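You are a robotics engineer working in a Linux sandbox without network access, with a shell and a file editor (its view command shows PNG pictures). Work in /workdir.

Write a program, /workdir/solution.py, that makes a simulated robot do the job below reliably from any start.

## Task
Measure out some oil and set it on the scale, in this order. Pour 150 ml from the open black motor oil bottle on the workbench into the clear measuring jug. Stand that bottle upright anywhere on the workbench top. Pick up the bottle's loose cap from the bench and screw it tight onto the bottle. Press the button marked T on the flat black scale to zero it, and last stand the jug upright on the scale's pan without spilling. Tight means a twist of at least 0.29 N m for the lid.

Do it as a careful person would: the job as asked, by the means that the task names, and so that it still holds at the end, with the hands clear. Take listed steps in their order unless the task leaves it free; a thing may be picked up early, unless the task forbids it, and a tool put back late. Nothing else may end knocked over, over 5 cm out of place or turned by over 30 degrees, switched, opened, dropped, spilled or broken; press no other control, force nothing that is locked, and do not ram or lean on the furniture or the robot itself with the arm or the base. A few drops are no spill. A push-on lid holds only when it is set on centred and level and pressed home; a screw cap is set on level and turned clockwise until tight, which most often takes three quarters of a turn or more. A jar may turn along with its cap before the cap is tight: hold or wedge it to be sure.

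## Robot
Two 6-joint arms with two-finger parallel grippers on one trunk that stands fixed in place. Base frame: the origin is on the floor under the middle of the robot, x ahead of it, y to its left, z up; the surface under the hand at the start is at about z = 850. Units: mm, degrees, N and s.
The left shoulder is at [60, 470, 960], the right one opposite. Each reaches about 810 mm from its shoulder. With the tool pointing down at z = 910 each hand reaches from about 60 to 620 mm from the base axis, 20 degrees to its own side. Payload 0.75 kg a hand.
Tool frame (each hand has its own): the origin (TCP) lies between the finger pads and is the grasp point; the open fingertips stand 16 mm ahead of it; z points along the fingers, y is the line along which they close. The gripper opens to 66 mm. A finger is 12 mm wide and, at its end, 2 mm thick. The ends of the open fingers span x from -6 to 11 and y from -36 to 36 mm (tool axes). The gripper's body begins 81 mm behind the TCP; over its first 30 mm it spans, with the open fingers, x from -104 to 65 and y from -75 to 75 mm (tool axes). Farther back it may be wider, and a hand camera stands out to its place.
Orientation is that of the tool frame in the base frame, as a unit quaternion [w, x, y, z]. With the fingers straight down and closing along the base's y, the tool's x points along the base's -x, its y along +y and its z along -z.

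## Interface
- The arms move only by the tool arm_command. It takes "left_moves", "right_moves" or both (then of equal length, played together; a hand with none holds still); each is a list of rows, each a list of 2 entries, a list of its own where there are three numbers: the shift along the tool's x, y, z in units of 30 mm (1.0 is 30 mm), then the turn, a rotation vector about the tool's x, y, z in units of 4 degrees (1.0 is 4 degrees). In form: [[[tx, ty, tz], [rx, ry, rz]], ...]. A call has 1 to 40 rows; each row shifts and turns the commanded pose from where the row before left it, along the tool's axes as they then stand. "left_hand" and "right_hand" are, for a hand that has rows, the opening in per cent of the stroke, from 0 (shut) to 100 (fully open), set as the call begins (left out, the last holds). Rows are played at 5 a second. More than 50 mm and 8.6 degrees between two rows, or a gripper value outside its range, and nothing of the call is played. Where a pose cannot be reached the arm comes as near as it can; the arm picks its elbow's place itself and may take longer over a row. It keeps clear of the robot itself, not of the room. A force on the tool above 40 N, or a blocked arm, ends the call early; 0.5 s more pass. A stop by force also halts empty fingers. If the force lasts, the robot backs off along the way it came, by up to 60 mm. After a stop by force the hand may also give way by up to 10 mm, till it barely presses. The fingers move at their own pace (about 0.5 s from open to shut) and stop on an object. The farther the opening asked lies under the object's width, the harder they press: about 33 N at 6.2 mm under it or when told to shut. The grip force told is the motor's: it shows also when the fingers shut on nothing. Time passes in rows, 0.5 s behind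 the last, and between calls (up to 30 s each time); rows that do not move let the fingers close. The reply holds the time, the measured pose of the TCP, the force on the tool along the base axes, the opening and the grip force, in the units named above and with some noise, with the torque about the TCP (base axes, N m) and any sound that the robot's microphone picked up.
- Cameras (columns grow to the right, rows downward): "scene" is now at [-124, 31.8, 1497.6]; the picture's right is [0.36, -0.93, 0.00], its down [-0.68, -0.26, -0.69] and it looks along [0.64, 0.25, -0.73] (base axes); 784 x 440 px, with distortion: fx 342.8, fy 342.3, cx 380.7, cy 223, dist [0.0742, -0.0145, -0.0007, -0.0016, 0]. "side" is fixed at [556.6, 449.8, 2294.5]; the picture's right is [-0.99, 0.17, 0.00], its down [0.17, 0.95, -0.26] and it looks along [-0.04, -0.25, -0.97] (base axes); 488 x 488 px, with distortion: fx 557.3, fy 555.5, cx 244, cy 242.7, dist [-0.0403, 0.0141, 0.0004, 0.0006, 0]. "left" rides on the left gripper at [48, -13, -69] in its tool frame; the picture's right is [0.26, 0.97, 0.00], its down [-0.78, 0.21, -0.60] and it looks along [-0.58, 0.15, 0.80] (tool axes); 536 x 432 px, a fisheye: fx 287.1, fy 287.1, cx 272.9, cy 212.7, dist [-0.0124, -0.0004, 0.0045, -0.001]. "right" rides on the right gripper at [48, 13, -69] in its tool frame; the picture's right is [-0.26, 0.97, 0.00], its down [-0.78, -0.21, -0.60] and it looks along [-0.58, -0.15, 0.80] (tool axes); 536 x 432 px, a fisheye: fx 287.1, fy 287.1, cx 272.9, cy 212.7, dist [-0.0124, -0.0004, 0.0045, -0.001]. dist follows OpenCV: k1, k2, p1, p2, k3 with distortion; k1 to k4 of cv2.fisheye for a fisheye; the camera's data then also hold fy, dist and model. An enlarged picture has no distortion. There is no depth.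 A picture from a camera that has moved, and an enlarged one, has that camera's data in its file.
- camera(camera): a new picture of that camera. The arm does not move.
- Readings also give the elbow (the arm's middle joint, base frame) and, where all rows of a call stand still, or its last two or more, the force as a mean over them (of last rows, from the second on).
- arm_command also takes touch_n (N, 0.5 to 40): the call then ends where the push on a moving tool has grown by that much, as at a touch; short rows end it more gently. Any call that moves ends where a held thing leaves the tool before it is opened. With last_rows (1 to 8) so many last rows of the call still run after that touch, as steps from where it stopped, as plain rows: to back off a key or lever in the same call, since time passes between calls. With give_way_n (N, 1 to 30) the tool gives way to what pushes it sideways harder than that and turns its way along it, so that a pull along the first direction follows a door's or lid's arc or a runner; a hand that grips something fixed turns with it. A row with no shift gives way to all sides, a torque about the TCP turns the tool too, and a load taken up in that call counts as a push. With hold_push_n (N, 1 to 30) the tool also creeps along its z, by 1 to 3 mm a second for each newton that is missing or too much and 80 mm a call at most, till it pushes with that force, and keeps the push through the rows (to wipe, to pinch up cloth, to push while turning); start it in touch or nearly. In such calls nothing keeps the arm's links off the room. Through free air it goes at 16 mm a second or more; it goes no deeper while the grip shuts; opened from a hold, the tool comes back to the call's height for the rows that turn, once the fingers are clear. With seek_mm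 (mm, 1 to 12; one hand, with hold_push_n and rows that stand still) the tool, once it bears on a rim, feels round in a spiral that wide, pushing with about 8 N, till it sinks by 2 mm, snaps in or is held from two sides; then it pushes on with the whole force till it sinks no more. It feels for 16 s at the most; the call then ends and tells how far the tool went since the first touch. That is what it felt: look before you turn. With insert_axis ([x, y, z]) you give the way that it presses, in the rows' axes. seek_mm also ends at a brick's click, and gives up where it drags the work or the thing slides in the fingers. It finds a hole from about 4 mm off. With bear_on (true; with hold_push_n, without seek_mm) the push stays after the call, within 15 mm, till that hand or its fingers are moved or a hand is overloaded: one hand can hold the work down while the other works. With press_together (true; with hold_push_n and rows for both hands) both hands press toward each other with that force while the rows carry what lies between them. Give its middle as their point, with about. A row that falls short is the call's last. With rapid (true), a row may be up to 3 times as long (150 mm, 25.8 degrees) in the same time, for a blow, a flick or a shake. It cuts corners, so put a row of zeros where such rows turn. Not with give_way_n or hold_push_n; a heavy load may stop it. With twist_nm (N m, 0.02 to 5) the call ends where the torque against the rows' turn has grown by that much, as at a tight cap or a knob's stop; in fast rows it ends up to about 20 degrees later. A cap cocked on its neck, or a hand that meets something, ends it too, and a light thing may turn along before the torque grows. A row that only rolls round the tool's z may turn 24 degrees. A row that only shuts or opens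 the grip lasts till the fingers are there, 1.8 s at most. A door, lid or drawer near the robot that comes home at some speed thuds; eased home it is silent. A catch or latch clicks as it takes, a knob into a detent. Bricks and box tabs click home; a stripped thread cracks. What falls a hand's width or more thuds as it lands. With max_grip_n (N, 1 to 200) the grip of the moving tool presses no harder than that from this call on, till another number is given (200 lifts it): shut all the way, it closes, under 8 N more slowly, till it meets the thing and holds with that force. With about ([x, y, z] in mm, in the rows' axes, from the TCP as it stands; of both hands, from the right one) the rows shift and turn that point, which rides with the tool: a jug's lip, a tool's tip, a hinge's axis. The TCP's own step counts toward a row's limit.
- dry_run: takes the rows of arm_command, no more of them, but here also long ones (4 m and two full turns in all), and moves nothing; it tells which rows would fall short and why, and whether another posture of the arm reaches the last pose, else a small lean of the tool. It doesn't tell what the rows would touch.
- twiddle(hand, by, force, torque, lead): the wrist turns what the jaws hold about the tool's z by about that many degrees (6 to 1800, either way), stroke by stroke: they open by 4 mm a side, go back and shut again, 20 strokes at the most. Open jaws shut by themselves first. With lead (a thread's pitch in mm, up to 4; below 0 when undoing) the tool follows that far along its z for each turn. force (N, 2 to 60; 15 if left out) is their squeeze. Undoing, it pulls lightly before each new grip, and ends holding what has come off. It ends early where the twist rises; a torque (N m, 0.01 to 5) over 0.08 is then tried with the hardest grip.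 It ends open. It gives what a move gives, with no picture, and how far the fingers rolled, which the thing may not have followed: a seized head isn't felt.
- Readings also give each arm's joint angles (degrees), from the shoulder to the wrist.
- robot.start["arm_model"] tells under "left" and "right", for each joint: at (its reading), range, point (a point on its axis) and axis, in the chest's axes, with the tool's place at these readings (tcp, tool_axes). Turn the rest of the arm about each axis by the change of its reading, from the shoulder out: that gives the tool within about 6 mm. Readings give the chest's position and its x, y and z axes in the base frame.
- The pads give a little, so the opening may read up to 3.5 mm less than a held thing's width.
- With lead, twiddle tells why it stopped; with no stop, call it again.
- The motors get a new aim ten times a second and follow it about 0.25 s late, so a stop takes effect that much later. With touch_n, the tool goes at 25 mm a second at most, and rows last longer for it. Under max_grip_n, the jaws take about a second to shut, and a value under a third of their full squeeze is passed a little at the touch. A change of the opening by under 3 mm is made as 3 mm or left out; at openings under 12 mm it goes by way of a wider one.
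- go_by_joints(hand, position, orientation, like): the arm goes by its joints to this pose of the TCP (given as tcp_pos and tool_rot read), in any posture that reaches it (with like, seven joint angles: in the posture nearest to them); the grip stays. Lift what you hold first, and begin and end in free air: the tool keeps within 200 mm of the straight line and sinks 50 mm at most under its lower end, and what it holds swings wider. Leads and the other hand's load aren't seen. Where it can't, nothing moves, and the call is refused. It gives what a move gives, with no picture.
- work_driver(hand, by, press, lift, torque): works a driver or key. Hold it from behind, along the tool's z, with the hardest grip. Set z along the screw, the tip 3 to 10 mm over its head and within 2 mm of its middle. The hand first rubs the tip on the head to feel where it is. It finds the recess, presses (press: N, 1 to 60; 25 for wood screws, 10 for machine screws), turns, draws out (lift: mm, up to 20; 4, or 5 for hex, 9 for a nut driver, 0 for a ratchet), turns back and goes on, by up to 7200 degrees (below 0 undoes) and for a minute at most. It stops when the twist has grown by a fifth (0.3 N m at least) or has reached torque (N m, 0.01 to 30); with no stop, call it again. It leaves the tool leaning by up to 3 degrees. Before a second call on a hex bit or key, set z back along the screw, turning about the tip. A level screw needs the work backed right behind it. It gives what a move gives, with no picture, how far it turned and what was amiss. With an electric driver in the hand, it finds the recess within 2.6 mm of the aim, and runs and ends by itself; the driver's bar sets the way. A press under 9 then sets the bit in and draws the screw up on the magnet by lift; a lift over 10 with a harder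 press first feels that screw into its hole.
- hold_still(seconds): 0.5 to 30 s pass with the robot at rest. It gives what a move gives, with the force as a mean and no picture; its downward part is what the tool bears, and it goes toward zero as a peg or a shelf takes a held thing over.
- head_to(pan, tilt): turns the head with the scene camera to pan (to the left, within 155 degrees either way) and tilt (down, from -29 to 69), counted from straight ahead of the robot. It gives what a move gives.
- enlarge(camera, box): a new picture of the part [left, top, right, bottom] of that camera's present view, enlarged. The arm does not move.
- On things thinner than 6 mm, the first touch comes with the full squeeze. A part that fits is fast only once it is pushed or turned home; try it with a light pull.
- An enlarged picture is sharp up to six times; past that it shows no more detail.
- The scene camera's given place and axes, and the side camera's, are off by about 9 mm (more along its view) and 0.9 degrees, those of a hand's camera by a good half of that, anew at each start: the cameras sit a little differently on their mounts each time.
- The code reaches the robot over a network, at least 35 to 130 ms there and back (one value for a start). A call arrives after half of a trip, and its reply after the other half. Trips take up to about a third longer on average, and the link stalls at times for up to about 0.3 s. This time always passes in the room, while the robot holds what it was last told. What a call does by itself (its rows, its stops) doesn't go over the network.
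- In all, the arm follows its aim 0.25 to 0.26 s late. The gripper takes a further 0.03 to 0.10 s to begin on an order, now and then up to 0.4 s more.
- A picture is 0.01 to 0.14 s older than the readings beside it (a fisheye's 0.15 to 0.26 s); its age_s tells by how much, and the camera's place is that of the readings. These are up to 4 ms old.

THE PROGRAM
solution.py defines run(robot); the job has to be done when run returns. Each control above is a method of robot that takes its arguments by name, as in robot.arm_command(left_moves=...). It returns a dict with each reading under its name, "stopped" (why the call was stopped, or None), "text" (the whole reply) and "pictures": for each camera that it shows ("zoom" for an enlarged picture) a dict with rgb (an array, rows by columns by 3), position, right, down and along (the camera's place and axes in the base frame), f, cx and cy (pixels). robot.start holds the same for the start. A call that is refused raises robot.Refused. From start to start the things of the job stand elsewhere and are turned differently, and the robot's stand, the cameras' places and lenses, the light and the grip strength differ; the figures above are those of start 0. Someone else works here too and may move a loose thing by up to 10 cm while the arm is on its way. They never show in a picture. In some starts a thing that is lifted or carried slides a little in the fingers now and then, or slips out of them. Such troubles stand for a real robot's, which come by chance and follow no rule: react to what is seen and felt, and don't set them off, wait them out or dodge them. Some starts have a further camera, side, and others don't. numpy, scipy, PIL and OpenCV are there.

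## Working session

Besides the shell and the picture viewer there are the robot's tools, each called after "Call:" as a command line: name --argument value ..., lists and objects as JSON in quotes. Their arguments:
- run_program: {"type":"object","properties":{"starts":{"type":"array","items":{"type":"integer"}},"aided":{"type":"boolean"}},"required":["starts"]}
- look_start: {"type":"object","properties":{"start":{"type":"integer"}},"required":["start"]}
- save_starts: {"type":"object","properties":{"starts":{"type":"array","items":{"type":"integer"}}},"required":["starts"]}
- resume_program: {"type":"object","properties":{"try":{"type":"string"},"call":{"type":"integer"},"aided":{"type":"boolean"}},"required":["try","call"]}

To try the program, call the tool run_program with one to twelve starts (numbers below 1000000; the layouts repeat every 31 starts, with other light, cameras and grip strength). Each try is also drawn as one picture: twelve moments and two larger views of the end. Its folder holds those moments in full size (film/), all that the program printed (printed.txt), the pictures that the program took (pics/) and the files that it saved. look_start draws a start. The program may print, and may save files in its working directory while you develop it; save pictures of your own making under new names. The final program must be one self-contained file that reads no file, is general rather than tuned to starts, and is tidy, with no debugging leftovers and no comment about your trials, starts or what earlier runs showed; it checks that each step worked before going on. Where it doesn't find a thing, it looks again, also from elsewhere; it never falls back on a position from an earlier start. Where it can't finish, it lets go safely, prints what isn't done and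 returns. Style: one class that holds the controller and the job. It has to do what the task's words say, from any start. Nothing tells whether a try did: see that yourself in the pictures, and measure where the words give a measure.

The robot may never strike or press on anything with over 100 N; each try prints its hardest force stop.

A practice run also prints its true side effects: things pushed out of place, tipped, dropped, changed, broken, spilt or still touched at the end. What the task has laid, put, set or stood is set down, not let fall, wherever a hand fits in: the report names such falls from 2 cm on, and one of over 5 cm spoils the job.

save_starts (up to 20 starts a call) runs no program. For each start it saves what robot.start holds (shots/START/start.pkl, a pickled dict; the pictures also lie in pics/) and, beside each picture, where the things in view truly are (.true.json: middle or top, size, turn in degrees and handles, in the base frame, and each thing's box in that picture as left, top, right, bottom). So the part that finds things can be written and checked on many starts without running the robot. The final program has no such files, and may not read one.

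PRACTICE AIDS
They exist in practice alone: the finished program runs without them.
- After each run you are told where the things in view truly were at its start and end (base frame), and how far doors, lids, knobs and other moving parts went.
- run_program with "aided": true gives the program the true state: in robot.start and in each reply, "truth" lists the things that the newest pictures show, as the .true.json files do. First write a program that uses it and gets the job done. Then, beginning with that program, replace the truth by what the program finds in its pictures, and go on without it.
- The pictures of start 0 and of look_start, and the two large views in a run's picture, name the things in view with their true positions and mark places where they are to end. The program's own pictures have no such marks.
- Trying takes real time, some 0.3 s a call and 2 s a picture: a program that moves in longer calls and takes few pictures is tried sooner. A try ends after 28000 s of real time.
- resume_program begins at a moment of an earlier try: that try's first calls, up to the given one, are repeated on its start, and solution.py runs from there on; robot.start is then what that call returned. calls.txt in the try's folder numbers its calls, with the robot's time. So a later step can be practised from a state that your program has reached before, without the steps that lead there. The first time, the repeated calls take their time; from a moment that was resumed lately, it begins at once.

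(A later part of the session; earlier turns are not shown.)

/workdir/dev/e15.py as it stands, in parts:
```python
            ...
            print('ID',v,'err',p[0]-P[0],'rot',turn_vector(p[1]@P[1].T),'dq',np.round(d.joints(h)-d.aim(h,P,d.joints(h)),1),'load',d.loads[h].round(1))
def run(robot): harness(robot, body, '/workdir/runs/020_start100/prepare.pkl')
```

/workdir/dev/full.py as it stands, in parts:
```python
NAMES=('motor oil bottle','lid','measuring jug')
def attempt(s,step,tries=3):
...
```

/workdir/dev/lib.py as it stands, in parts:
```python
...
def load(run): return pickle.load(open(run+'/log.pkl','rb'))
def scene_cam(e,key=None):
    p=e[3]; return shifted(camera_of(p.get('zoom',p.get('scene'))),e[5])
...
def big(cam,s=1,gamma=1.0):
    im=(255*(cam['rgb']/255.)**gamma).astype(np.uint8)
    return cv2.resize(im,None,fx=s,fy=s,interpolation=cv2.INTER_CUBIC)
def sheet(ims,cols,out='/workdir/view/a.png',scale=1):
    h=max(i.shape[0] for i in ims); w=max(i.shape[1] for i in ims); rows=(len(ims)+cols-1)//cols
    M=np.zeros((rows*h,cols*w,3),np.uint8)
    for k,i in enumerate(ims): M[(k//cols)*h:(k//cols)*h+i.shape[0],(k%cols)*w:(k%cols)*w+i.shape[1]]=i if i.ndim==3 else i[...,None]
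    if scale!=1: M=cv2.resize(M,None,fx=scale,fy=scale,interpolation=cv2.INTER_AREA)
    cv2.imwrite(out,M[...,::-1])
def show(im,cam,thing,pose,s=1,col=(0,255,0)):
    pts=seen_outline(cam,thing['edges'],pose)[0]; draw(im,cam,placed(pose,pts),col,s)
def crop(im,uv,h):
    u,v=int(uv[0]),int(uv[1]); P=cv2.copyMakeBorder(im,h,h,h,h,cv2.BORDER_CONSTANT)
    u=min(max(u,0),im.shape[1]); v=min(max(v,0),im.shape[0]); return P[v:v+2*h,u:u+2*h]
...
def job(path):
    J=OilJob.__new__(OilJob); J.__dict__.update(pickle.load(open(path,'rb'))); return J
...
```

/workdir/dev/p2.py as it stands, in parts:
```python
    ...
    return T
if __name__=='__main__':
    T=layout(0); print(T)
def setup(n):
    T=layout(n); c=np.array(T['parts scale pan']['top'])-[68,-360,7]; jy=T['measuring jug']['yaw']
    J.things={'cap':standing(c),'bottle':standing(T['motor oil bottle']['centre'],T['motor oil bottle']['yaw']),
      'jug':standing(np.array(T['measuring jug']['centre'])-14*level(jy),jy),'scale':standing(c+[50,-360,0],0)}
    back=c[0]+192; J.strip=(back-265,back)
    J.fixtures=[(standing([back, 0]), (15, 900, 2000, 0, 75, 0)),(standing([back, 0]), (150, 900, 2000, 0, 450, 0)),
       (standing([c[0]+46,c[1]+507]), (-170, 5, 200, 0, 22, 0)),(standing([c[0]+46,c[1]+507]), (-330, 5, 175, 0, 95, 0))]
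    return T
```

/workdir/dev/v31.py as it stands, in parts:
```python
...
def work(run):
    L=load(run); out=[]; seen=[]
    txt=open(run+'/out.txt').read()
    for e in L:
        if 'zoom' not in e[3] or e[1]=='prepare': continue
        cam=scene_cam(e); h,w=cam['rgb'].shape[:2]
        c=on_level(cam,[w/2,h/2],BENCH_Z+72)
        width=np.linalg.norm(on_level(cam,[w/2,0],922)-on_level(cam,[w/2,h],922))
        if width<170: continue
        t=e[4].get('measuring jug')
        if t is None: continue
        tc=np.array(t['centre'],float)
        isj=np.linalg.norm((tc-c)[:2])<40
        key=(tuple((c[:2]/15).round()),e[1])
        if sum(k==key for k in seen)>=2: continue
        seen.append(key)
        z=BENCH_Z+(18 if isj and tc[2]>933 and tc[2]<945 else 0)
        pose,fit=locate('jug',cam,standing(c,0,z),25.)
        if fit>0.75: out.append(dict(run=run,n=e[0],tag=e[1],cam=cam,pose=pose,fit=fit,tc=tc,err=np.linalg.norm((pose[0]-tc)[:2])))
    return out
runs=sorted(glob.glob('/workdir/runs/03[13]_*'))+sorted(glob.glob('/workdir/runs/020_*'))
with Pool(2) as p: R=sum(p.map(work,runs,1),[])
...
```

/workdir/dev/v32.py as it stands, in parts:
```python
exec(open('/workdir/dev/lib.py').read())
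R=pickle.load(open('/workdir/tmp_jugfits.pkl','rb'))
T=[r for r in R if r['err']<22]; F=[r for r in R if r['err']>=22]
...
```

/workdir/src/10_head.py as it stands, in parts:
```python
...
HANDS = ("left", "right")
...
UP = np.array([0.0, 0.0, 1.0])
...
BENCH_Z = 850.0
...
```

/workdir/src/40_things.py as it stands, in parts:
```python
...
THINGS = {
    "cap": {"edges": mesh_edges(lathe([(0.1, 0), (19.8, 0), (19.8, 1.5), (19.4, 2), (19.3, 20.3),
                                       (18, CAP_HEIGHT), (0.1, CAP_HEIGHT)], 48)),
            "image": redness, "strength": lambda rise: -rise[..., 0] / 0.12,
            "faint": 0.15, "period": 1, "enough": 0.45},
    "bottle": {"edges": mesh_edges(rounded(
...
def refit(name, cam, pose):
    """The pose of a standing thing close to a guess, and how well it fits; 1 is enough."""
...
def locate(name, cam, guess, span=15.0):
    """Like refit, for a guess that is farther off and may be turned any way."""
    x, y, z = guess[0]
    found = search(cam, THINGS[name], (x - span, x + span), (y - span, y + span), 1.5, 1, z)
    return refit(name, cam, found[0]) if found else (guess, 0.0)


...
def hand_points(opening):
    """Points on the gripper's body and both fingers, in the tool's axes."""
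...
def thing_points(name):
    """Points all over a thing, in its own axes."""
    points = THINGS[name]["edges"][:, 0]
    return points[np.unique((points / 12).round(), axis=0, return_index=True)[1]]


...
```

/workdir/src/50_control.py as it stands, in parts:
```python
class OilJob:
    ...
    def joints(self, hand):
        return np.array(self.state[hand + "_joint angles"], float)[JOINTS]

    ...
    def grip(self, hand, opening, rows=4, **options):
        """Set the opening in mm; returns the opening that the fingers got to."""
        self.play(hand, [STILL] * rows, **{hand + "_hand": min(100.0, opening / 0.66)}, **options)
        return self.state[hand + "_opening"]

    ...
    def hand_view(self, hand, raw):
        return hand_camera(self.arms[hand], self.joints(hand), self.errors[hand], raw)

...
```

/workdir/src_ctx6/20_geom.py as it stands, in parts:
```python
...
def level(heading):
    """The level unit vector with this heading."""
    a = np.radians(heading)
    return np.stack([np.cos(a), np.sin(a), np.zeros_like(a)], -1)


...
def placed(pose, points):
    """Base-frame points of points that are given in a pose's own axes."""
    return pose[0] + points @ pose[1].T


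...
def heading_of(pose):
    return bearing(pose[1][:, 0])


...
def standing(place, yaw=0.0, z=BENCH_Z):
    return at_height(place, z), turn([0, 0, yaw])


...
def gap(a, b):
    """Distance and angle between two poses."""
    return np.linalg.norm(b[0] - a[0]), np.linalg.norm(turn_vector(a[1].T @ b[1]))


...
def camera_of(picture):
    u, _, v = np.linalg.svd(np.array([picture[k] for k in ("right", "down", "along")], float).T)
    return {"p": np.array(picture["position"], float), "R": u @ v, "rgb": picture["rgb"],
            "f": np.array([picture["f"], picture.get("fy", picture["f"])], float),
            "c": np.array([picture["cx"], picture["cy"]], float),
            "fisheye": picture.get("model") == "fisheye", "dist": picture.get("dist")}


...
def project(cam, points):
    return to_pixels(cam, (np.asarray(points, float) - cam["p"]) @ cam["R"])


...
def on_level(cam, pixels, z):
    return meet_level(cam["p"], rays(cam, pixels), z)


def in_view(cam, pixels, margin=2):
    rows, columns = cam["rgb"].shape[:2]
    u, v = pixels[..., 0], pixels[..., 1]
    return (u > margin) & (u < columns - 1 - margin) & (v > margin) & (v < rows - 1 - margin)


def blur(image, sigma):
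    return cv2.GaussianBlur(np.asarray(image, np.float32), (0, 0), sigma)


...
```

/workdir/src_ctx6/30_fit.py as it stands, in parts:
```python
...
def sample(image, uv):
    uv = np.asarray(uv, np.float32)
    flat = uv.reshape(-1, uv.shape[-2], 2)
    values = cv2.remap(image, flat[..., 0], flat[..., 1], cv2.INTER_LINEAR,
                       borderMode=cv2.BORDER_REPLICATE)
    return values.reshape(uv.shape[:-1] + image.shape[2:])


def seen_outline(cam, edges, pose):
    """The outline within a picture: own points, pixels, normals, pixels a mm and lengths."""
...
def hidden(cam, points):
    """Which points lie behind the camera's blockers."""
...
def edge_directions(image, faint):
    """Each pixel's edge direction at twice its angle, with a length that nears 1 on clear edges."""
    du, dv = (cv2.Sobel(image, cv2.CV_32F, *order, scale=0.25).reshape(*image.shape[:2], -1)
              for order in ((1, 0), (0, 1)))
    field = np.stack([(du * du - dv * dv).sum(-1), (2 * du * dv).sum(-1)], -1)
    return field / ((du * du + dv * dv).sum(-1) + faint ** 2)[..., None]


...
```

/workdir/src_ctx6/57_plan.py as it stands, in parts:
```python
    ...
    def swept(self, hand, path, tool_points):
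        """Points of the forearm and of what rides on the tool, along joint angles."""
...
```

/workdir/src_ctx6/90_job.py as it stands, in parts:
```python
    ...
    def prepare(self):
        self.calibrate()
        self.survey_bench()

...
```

View /workdir/view/a.png

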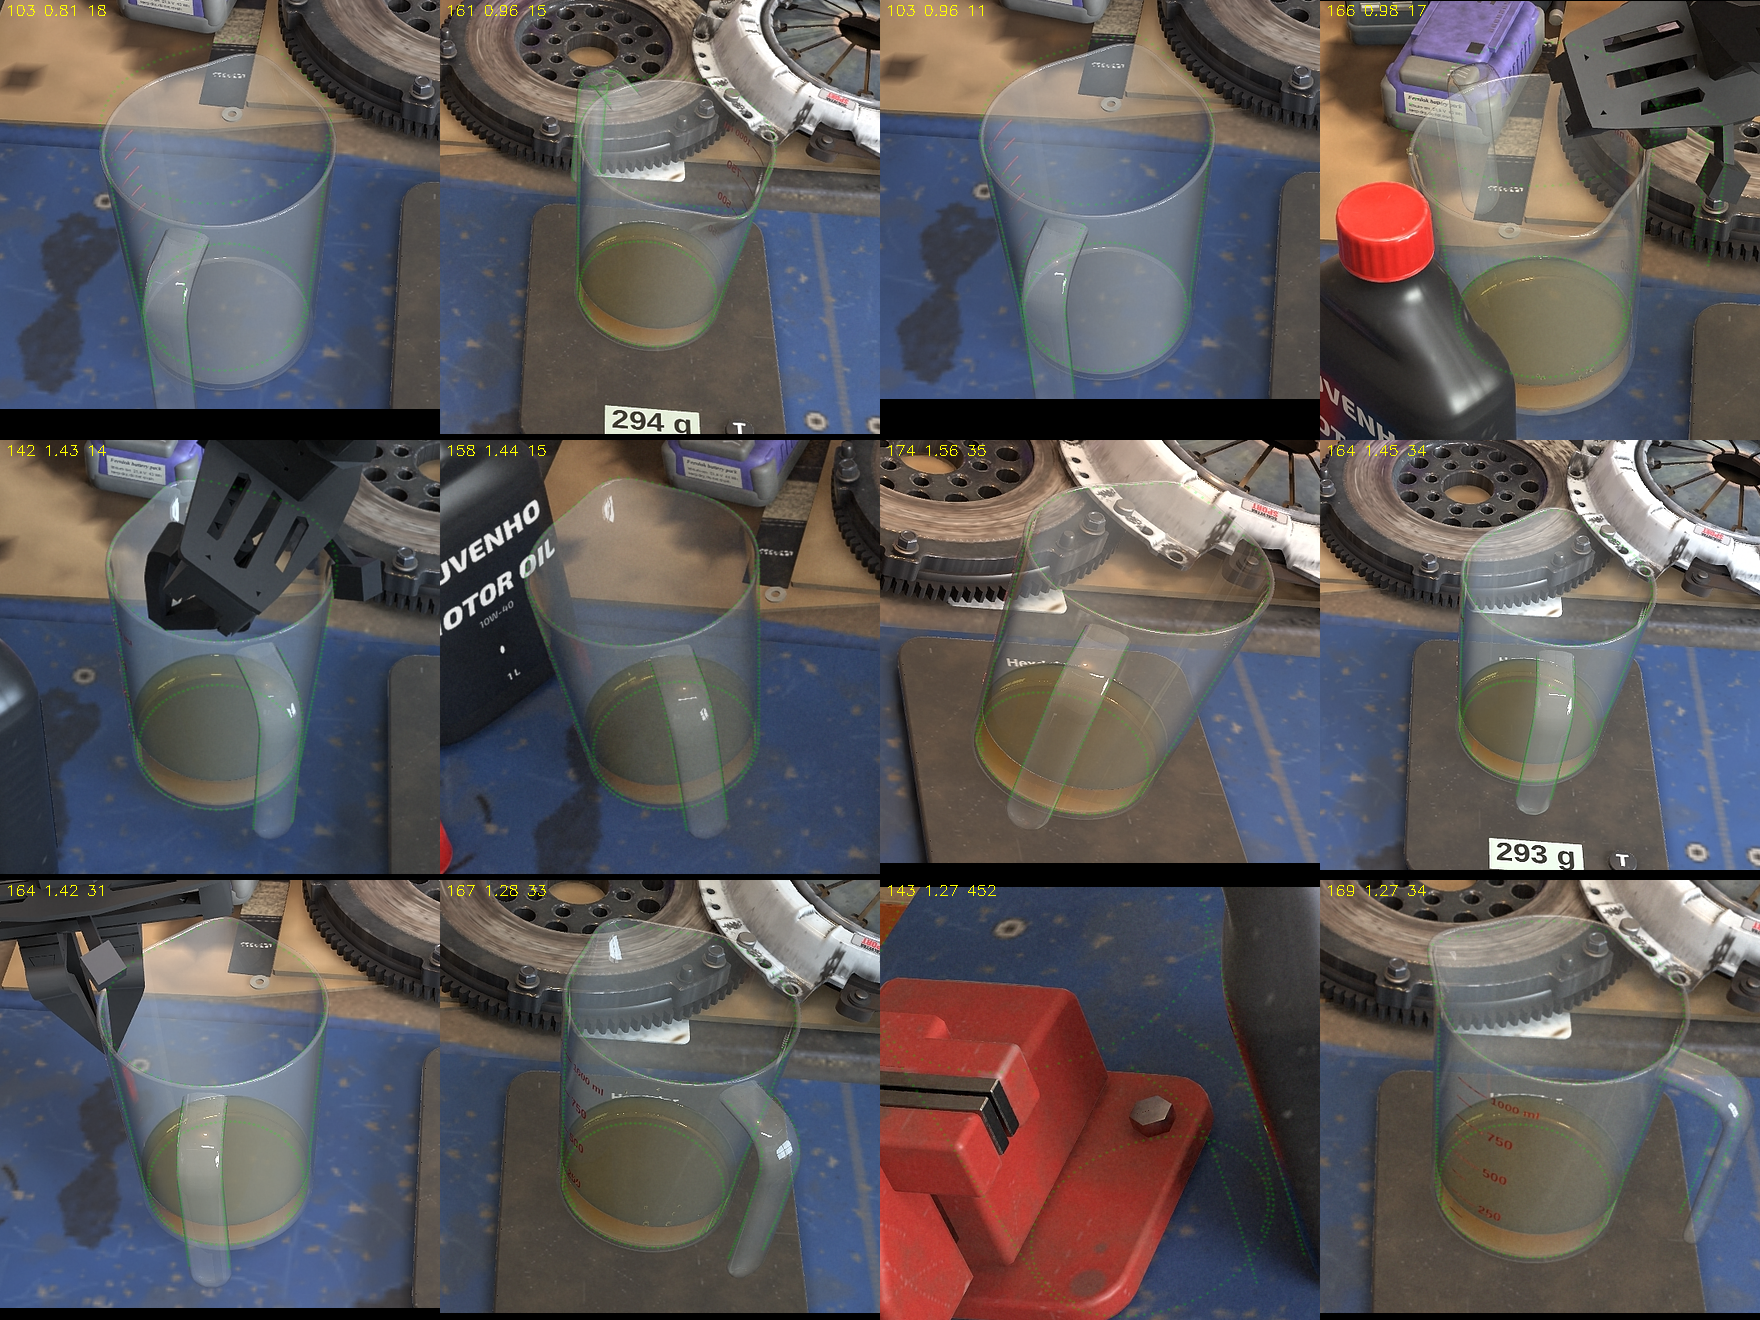

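```bash
cd /workdir; cat > dev/v33.py <<'E'
exec(open('/workdir/dev/lib.py').read())
R=pickle.load(open('/workdir/tmp_jugfits.pkl','rb'))
def agreement(cam,thing,pose,faint,sig):
    pts,uv,across,scale,lengths=seen_outline(cam,thing['edges'],pose)
    if len(uv)<8: return 0
    field=blur(edge_directions(thing['image'](cam['rgb']),faint),max(sig*np.median(scale),0.6))
    u,v=across.T
    a=(sample(field,uv)*np.c_[u*u-v*v,2*u*v]).sum(1)
    return a@lengths/lengths.sum()
for faint,sig in ((0.04,0.5),(0.02,0.5),(0.01,0.5),(0.02,0.3),(0.02,0.8)):
    for r in R: r['a']=agreement(r['cam'],THINGS['jug'],r['pose'],faint,sig)
    T=sorted([r for r in R if r['err']<42],key=lambda r:r['a']); F=sorted([r for r in R if r['err']>=42],key=lambda r:-r['a'])
    print(faint,sig,len(T),np.array([r['a'] for r in T[:24]]),np.median([r['a'] for r in T]).round(2),'\n   ',np.array([r['a'] for r in F[:16]]))
    if (faint,sig)==(0.02,0.5):
        ims=[]
        for r in T[:14:2]+T[14:22:3]+F[:5]:
            im=big(r['cam']); uv=project(r['cam'],r['pose'][0]+UP*72)
            o=im.copy(); show(o,r['cam'],THINGS['jug'],r['pose']); im=cv2.addWeighted(im,0.5,o,0.5,0)
            im=crop(im,uv,220).copy(); cv2.putText(im,f"{r['run'][-3:]} {r['fit']:.2f} {r['err']:.0f} a={r['a']:.2f}",(5,15),0,0.6,(255,255,0),2); ims.append(im)
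        sheet(ims,5,scale=0.75)
E
python3 dev/v33.py
```

```text
0.04 0.5 244 [0.15 0.2  0.21 0.21 0.22 0.23 0.24 0.25 0.26 0.28 0.28 0.29 0.3  0.32 0.32 0.33 0.33 0.34 0.34 0.34 0.34 0.34 0.34 0.35] 0.57 
    [0.48 0.45 0.43 0.39 0.38 0.37 0.36 0.35 0.33 0.33 0.33 0.33 0.33 0.32 0.32 0.32]
0.02 0.5 244 [0.16 0.22 0.23 0.24 0.25 0.26 0.26 0.28 0.3  0.3  0.3  0.33 0.35 0.35 0.36 0.37 0.37 0.37 0.38 0.39 0.4  0.4  0.4  0.4 ] 0.62 
    [0.53 0.5  0.48 0.44 0.43 0.41 0.4  0.4  0.39 0.38 0.38 0.38 0.37 0.37 0.37 0.37]
0.01 0.5 244 [0.17 0.23 0.23 0.25 0.26 0.27 0.27 0.29 0.3  0.31 0.31 0.34 0.36 0.37 0.38 0.38 0.39 0.39 0.4  0.42 0.42 0.42 0.42 0.42] 0.64 
    [0.55 0.53 0.5  0.46 0.45 0.43 0.42 0.42 0.4  0.4  0.4  0.4  0.39 0.39 0.39 0.38]
0.02 0.3 244 [0.16 0.22 0.24 0.24 0.26 0.26 0.27 0.29 0.3  0.31 0.31 0.33 0.36 0.37 0.37 0.37 0.38 0.38 0.39 0.4  0.4  0.4  0.41 0.41] 0.64 
    [0.54 0.52 0.49 0.44 0.43 0.41 0.4  0.4  0.4  0.38 0.38 0.38 0.38 0.37 0.37 0.37]
0.02 0.8 244 [0.15 0.21 0.21 0.23 0.23 0.25 0.25 0.26 0.29 0.29 0.3  0.32 0.34 0.34 0.35 0.35 0.36 0.36 0.36 0.38 0.38 0.38 0.38 0.38] 0.58 
    [0.51 0.48 0.46 0.44 0.43 0.4  0.4  0.4  0.37 0.37 0.36 0.36 0.36 0.36 0.35 0.35]
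```

View /workdir/view/a.png

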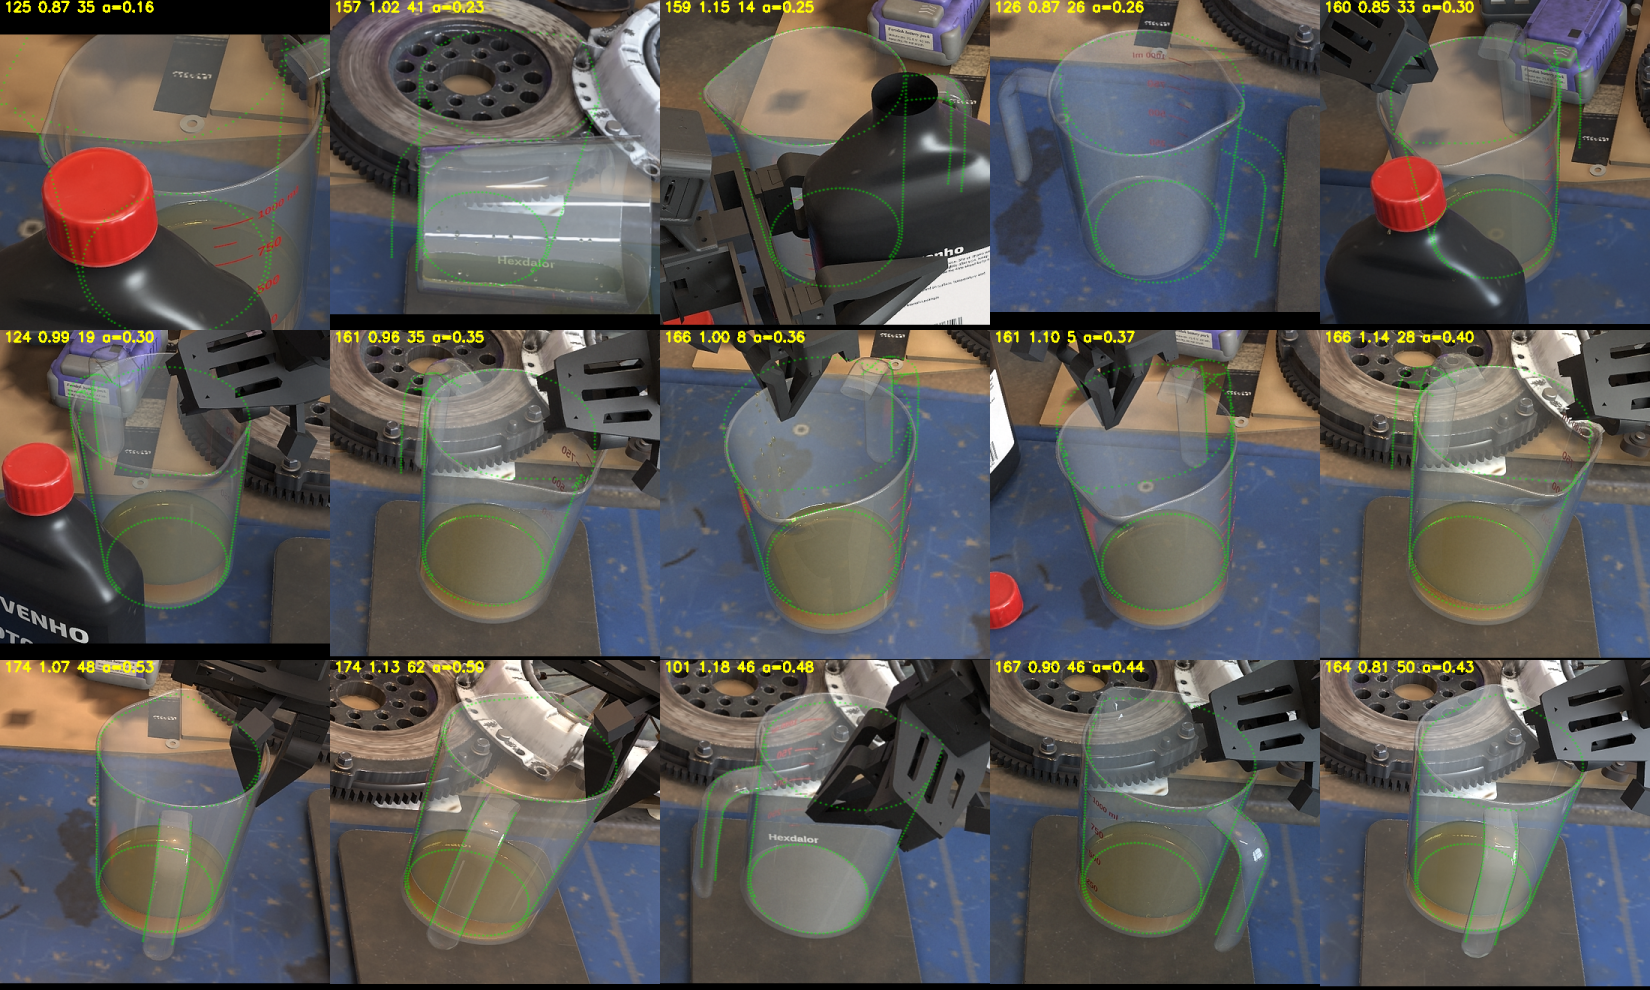

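```bash
cd /workdir; cat > dev/v34.py <<'E'
# positives and negatives for all things
exec(open('/workdir/dev/lib.py').read())
import os,re
from multiprocessing import Pool
KEY={'jug':'measuring jug','bottle':'motor oil bottle','cap':'lid','scale':'parts scale'}
def agreement(cam,thing,pose,faint):
    pts,uv,across,scale,lengths=seen_outline(cam,thing['edges'],pose)
    if len(uv)<8: return 0,0
    field=blur(edge_directions(thing['image'](cam['rgb']),faint),0.6)
    u,v=across.T
    a=(sample(field,uv)*np.c_[u*u-v*v,2*u*v]).sum(1)
    shown=lengths*~hidden(cam,placed(pose,pts))
    return a@shown/max(shown.sum(),lengths.sum()/2), shown.sum()/lengths.sum()
def true_pose(name,T):
    t=[v for k,v in T.items() if k==KEY[name] or (name=='scale' and 'scale' in k)]
    if not t: return None
    t=t[0]; c=np.array(t['centre'],float); yaw=t['yaw']+(90 if name=='scale' else 0)
    h={'jug':922.5,'bottle':961.5,'cap':861,'scale':859}[name]
    z=850
    if name=='jug' and abs(c[2]-h-18)<1.5: z=868
    elif abs(c[2]-h)>1.5 or t['tilt']>1: return ('air',c)
    return standing(c-(13*level(yaw) if name=='jug' else 0),yaw,z)
def work(run):
    L=load(run); out=[]; seen=set(); J=job(run+'/prepare.pkl')
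    for e in L:
        if e[1]=='prepare' or 'scene' in e[3]: continue
        J.state=dict(e[2]); J.errors=e[6]; kind=list(e[3])[0]
        if kind=='zoom':
            cam=scene_cam(e)
            bl=np.concatenate([J.swept(h,[J.joints(h)+J.errors[h][:6]],hand_points(J.state[h+'_opening'])) for h in HANDS])
        else:
            cam=J.hand_view(kind,camera_of(e[3][kind])); bl=np.empty((0,3))
        h,w=cam['rgb'].shape[:2]
        for name in THINGS:
            tp=true_pose(name,e[4])
            if tp is None: continue
            b=true_pose('bottle',e[4]); B=bl
            if name!='bottle' and b is not None and not isinstance(b[0],str) and kind=='zoom': B=np.concatenate([bl,placed(b,thing_points('bottle'))])
            c=dict(cam,blockers=B[in_view(cam,project(cam,B),-20)]) if len(B) else cam
            pos=not isinstance(tp[0],str) and in_view(cam,project(cam,placed(tp,thing_points(name)))).mean()>(0.95 if kind=='zoom' else 0.7) and (tp[0]-cam['p'])@cam['R'][:,2]>0
            if pos and kind=='zoom':
                pos=np.ptp(project(cam,placed(tp,thing_points(name))),axis=0).max()>(60 if name=='cap' else 250)
            if pos:
                key=(name,kind,tuple((tp[0]/8).round()),tuple((J.pose('left')[0]/60).round()),tuple((J.pose('right')[0]/60).round()))
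                if key in seen: continue
                seen.add(key)
                off=J.off if hasattr(J,'off') else None
                if off is None:
                    best=max((refit(name,c,(tp[0]+d,tp[1])) for d in [0*UP,*8*level(np.arange(0,360,60)),*15*level(np.arange(0,360,45))]),key=lambda f:f[1])
                    if best[1]>1.3 and kind=='zoom': J.off=best[0][0]-tp[0]
                else: best=refit(name,c,(tp[0]+off,tp[1]))
                out.append(dict(run=run,n=e[0],name=name,kind=kind,pos=True,pose=best[0],fit=best[1],cam=c,a=[agreement(c,THINGS[name],best[0],THINGS[name]['faint']*k) for k in (1,.5)]))
            elif kind=='zoom':
                z={'jug':72,'bottle':110,'cap':11,'scale':18}[name]
                m=on_level(cam,[w/2,h/2],BENCH_Z+z); tc=tp[1] if isinstance(tp[0],str) else tp[0]
                key=(name,tuple((m[:2]/40).round()))
                if np.linalg.norm((m-tc)[:2])<90 or key in seen or in_view(cam,project(cam,placed(standing(m),thing_points(name)))).mean()<0.9: continue
                seen.add(key)
                pose,fit=locate(name,c,standing(m),15.)
                out.append(dict(run=run,n=e[0],name=name,kind=kind,pos=False,pose=pose,fit=fit,cam=c,a=[agreement(c,THINGS[name],pose,THINGS[name]['faint']*k) for k in (1,.5)]))
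    return out
if __name__=='__main__':
    runs=sorted(glob.glob('/workdir/runs/03[13]_*'))+sorted(glob.glob('/workdir/runs/020_*'))
    with Pool(2) as p: R=sum(p.map(work,runs,1),[])
    pickle.dump(R,open('/workdir/tmp_fits.pkl','wb')); print(len(R))
E
rm tmp_jugfits.pkl; OMP_NUM_THREADS=1 timeout 570 python3 dev/v34.py
cat > dev/v35.py <<'E'
exec(open('/workdir/dev/lib.py').read())
R=pickle.load(open('/workdir/tmp_fits.pkl','rb'))
for name in THINGS:
  for lab,sel in (('head+',lambda r:r['pos'] and r['kind']=='zoom'),('hand+',lambda r:r['pos'] and r['kind']!='zoom'),('head-',lambda r:not r['pos'])):
    S=[r for r in R if r['name']==name and sel(r)]
    if not S: continue
    print(name,lab,len(S))
    for t,v in (('fit',[r['fit'] for r in S]),('a1',[r['a'][0][0] for r in S]),('a.5',[r['a'][1][0] for r in S])):
        print('   ',t,np.percentile(v,[0,2,5,10,25,50] if lab[-1]=='+' else [50,90,95,98,99,100]))
E
python3 dev/v35.py
```

```text
multiprocessing.pool.RemoteTraceback: 
"""
Traceback (most recent call last):
  File "/workdir/dev/v34.py", line 35, in work
    tp=true_pose(name,e[4])
  File "/workdir/dev/v34.py", line 17, in true_pose
    t=t[0]; c=np.array(t['centre'],float); yaw=t['yaw']+(90 if name=='scale' else 0)
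                                               ~^^^^^^^
KeyError: 'yaw'
"""

The above exception was the direct cause of the following exception:

Traceback (most recent call last):
  File "/workdir/dev/v34.py", line 64, in <module>
    with Pool(2) as p: R=sum(p.map(work,runs,1),[])
                             ~~~~~^^^^^^^^^^^^^
KeyError: 'yaw'
Traceback (most recent call last):
  File "/workdir/dev/v35.py", line 2, in <module>
    R=pickle.load(open('/workdir/tmp_fits.pkl','rb'))
                  ~~~~^^^^^^^^^^^^^^^^^^^^^^^^^^^^^^
FileNotFoundError: [Errno 2] No such file or directory: '/workdir/tmp_fits.pkl'
```

```bash
cd /workdir; sed -i "s/yaw=t\['yaw'\]/yaw=t.get('yaw',0)/; s/t\['tilt'\]>1/t.get('tilt',99)>1/" dev/v34.py; OMP_NUM_THREADS=1 timeout 570 python3 dev/v34.py; python3 dev/v35.py
```

```text
2531
cap head+ 128
    fit [0.   1.26 1.47 1.64 1.75 1.83]
    a1 [0.   0.51 0.61 0.64 0.66 0.68]
    a.5 [0.   0.55 0.68 0.73 0.75 0.76]
cap hand+ 34
    fit [0.85 1.1  1.24 1.37 1.41 1.5 ]
    a1 [0.5  0.52 0.54 0.54 0.56 0.58]
    a.5 [0.63 0.63 0.64 0.64 0.66 0.67]
cap head- 516
    fit [0.11 0.52 0.58 0.64 0.68 0.76]
    a1 [0.01 0.16 0.21 0.22 0.23 0.3 ]
    a.5 [0.02 0.2  0.25 0.26 0.27 0.41]
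bottle head+ 169
    fit [0.41 1.   1.06 1.13 1.23 1.35]
    a1 [0.12 0.42 0.47 0.52 0.57 0.67]
    a.5 [0.14 0.47 0.53 0.57 0.63 0.73]
bottle hand+ 106
    fit [0.28 0.48 0.6  0.79 0.94 1.11]
    a1 [0.24 0.3  0.4  0.44 0.48 0.62]
    a.5 [0.27 0.32 0.43 0.47 0.53 0.65]
bottle head- 330
    fit [0.36 0.7  0.79 0.86 0.9  0.97]
    a1 [0.16 0.28 0.32 0.34 0.43 0.47]
    a.5 [0.19 0.33 0.36 0.42 0.45 0.51]
jug head+ 179
    fit [0.19 0.97 1.09 1.18 1.32 1.47]
    a1 [0.08 0.24 0.42 0.48 0.55 0.61]
    a.5 [0.08 0.26 0.46 0.53 0.6  0.66]
jug hand+ 80
    fit [0.24 0.33 0.44 0.5  0.76 0.93]
    a1 [-0.1  -0.05  0.01  0.08  0.4   0.51]
    a.5 [-0.15 -0.06  0.01  0.09  0.41  0.55]
jug head- 454
    fit [0.79 1.   1.07 1.15 1.17 1.25]
    a1 [0.11 0.24 0.26 0.29 0.3  0.36]
    a.5 [0.12 0.26 0.29 0.33 0.34 0.4 ]
scale head- 535
    fit [0.34 0.65 0.99 1.48 1.6  1.85]
    a1 [0.16 0.3  0.34 0.67 0.72 0.79]
    a.5 [0.19 0.35 0.39 0.76 0.81 0.85]
```

```bash
cd /workdir; cat > dev/v36.py <<'E'
exec(open('/workdir/dev/lib.py').read())
R=pickle.load(open('/workdir/tmp_fits.pkl','rb'))
print([ (k,v.get('centre'),v.get('yaw'),v.get('tilt')) for k,v in load('/workdir/runs/033_start160')[40][4].items()])
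ims=[]
def add(r):
    im=big(r['cam']); uv=project(r['cam'],r['pose'][0]+UP*(10 if r['name']in('cap','scale') else 90))
    o=im.copy(); show(o,r['cam'],THINGS[r['name']],r['pose']); im=cv2.addWeighted(im,0.5,o,0.5,0)
    im=crop(im,uv,220).copy(); cv2.putText(im,f"{r['run'][-3:]} #{r['n']} {r['pos']} f{r['fit']:.2f} a={r['a'][0][0]:.2f} s{r['a'][0][1]:.1f}",(5,20),0,0.7,(255,255,0),2); ims.append(im)
for name in ('bottle','jug'):
    P=sorted([r for r in R if r['name']==name and r['pos'] and r['kind']=='zoom'],key=lambda r:r['a'][0][0])
    N=sorted([r for r in R if r['name']==name and not r['pos']],key=lambda r:-r['a'][0][0])
    for r in P[:8]+N[:4]: add(r)
sheet(ims,6,scale=0.65)
E
python3 dev/v36.py
```

```text
[('motor oil bottle', [497.0, 470.0, 961.0], 161.0, 0), ('measuring jug', [466.0, 172.0, 922.0], -1.0, 0), ('workbench top', None, -90.0, None), ('parts scale tare button', [314.0, -145.0, 869.0], None, None), ('parts scale pan', None, -90.0, None), ('lid', [350.0, 270.0, 861.0], -90.0, 0), ('plastic tag', [581.0, -319.0, 851.0], -90.0, 0), ('terminal clamp bolt', [631.0, -438.0, 861.0], None, None), ('battery terminal clamp', [632.0, -458.0, 859.0], -98.0, 0), ('red box flap', [627.0, -440.0, 851.0], -90.0, 0), ('vice jaw', [270.0, 660.0, 920.0], None, None), ('vice screw bar', [195.0, 660.0, 896.0], None, None), ('black card end', [615.0, 118.0, 853.0], None, None), ('purple battery pack release button', [673.0, 166.0, 895.0], None, None), ('cover bolt', [603.0, -134.0, 884.0], -90.0, 0), ('parts scale', [400.0, -90.0, 859.0], -90.0, 0), ('flattened wiper sleeve', [680.0, 116.0, 853.0], -90.0, 0), ('small washer', [574.0, 110.0, 853.0], -90.0, 0), ('purple battery pack', [719.0, 156.0, 878.0], -102.0, 1), ('spare cover bolt', [580.0, 540.0, 863.0], -90.0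, 180), ('flywheel', [691.0, -46.0, 875.0], -90.0, 0), ('steel parts dish', [670.0, 650.0, 871.0], -90.0, 0), ('grey voltage converter', [796.0, 221.0, 881.0], -82.0, 0), ('pressure plate', [686.0, -261.0, 894.0], -90.0, 8), ('round cream release button', [674.0, -436.0, 900.0], None, None), ('cardboard sheet', [725.0, -137.0, 855.0], -90.0, 0), ('dusty battery pack', [725.0, -426.0, 884.0], -85.0, 0), ('spare purple pack release button', [603.0, -702.0, 892.0], None, None), ('black wire offcut', [755.0, -478.0, 880.0], None, None)]
```

View /workdir/view/a.png

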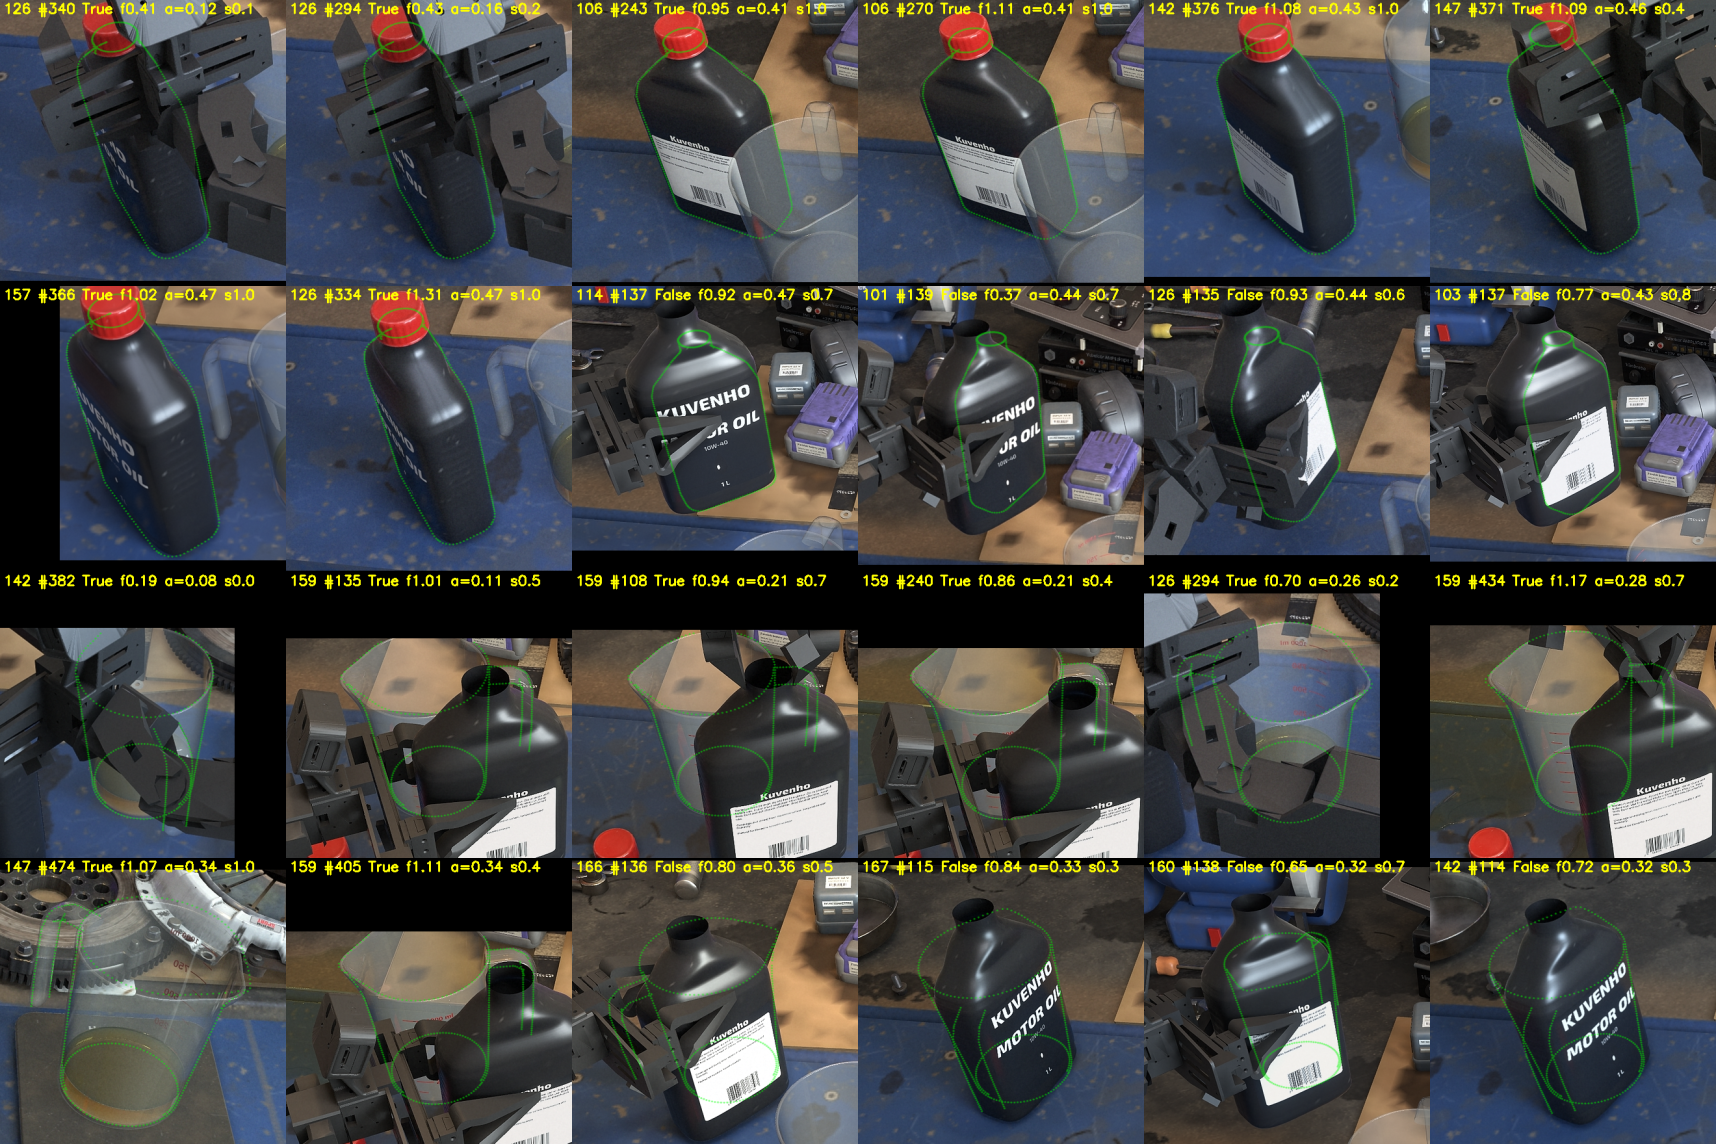

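```bash
cd /workdir; sed -i "s/ or (name=='scale' and 'scale' in k)//" dev/v34.py; OMP_NUM_THREADS=1 timeout 570 python3 dev/v34.py; python3 dev/v35.py | tail -12
cat > dev/v37.py <<'E'
exec(open('/workdir/dev/v34.py').read().split("if __name__")[0])
R=pickle.load(open('/workdir/tmp_fits.pkl','rb')); rng=np.random.default_rng(0)
for name in THINGS:
    P=[r for r in R if r['name']==name and r['pos'] and r['kind']=='zoom' and r['a'][0][0]>0.45 and r['a'][0][1]>0.9]
    o=[]
    for r in [P[i] for i in rng.integers(len(P),size=250)]:
        g=standing(r['pose'][0]+level(rng.uniform(0,360))*rng.uniform(8,40),heading_of(r['pose'])+rng.normal()*8,r['pose'][0][2])
        p,f=refit(name,r['cam'],g)
        if gap(p,r['pose'])[0]>3 and gap(p,g)[0]<9: o.append((f,agreement(r['cam'],THINGS[name],p,THINGS[name]['faint'])[0],gap(p,r['pose'])[0]))
    o=np.array(o); print(name,len(o),'fit',np.percentile(o[:,0],[50,75,90,95,99,100]),'agree',np.percentile(o[:,1],[50,75,90,95,99,100]))
    print('    pass old',(o[:,0]>=0.9).mean().round(2),'pass .34',(o[:,1]>0.34).mean().round(2),'both',((o[:,0]>=0.9)&(o[:,1]>0.34)).mean().round(2),'.4',((o[:,0]>=0.9)&(o[:,1]>0.4)).mean().round(2), o[(o[:,0]>=0.9)&(o[:,1]>0.34)][:,2].round()[:20])
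E
python3 dev/v37.py
```

```text
2581
scale head+ 65
    fit [1.23 1.25 1.32 1.38 1.47 1.57]
    a1 [0.59 0.6  0.63 0.66 0.67 0.7 ]
    a.5 [0.65 0.66 0.73 0.73 0.74 0.77]
scale hand+ 41
    fit [0.18 0.21 0.28 0.45 0.65 0.89]
    a1 [0.06 0.07 0.15 0.22 0.38 0.44]
    a.5 [0.06 0.07 0.15 0.25 0.42 0.5 ]
scale head- 479
    fit [0.33 0.51 0.61 0.69 0.8  1.09]
    a1 [0.15 0.25 0.3  0.34 0.34 0.4 ]
    a.5 [0.18 0.28 0.33 0.39 0.39 0.45]
cap 213 fit [0.21 0.29 0.44 0.82 0.97 1.  ] agree [-0.01  0.01  0.13  0.3   0.37  0.4 ]
    pass old 0.01 pass .34 0.02 both 0.01 .4 0.0 [16. 16.]
bottle 225 fit [0.56 0.67 0.79 0.88 0.98 1.03] agree [0.1  0.17 0.26 0.31 0.38 0.51]
    pass old 0.05 pass .34 0.04 both 0.03 .4 0.01 [18. 24.  6. 25. 16. 11. 15.]
jug 239 fit [0.73 0.84 0.91 0.99 1.28 1.49] agree [0.08 0.15 0.23 0.35 0.5  0.63]
    pass old 0.13 pass .34 0.05 both 0.04 .4 0.03 [ 4.  3.  4.  5.  8.  6.  5.  3. 19.  4.]
scale 242 fit [0.31 0.54 0.77 0.86 1.19 1.27] agree [0.12 0.23 0.31 0.35 0.41 0.46]
    pass old 0.05 pass .34 0.07 both 0.03 .4 0.01 [ 9. 11. 11.  5.  9.  7.  8.]
```

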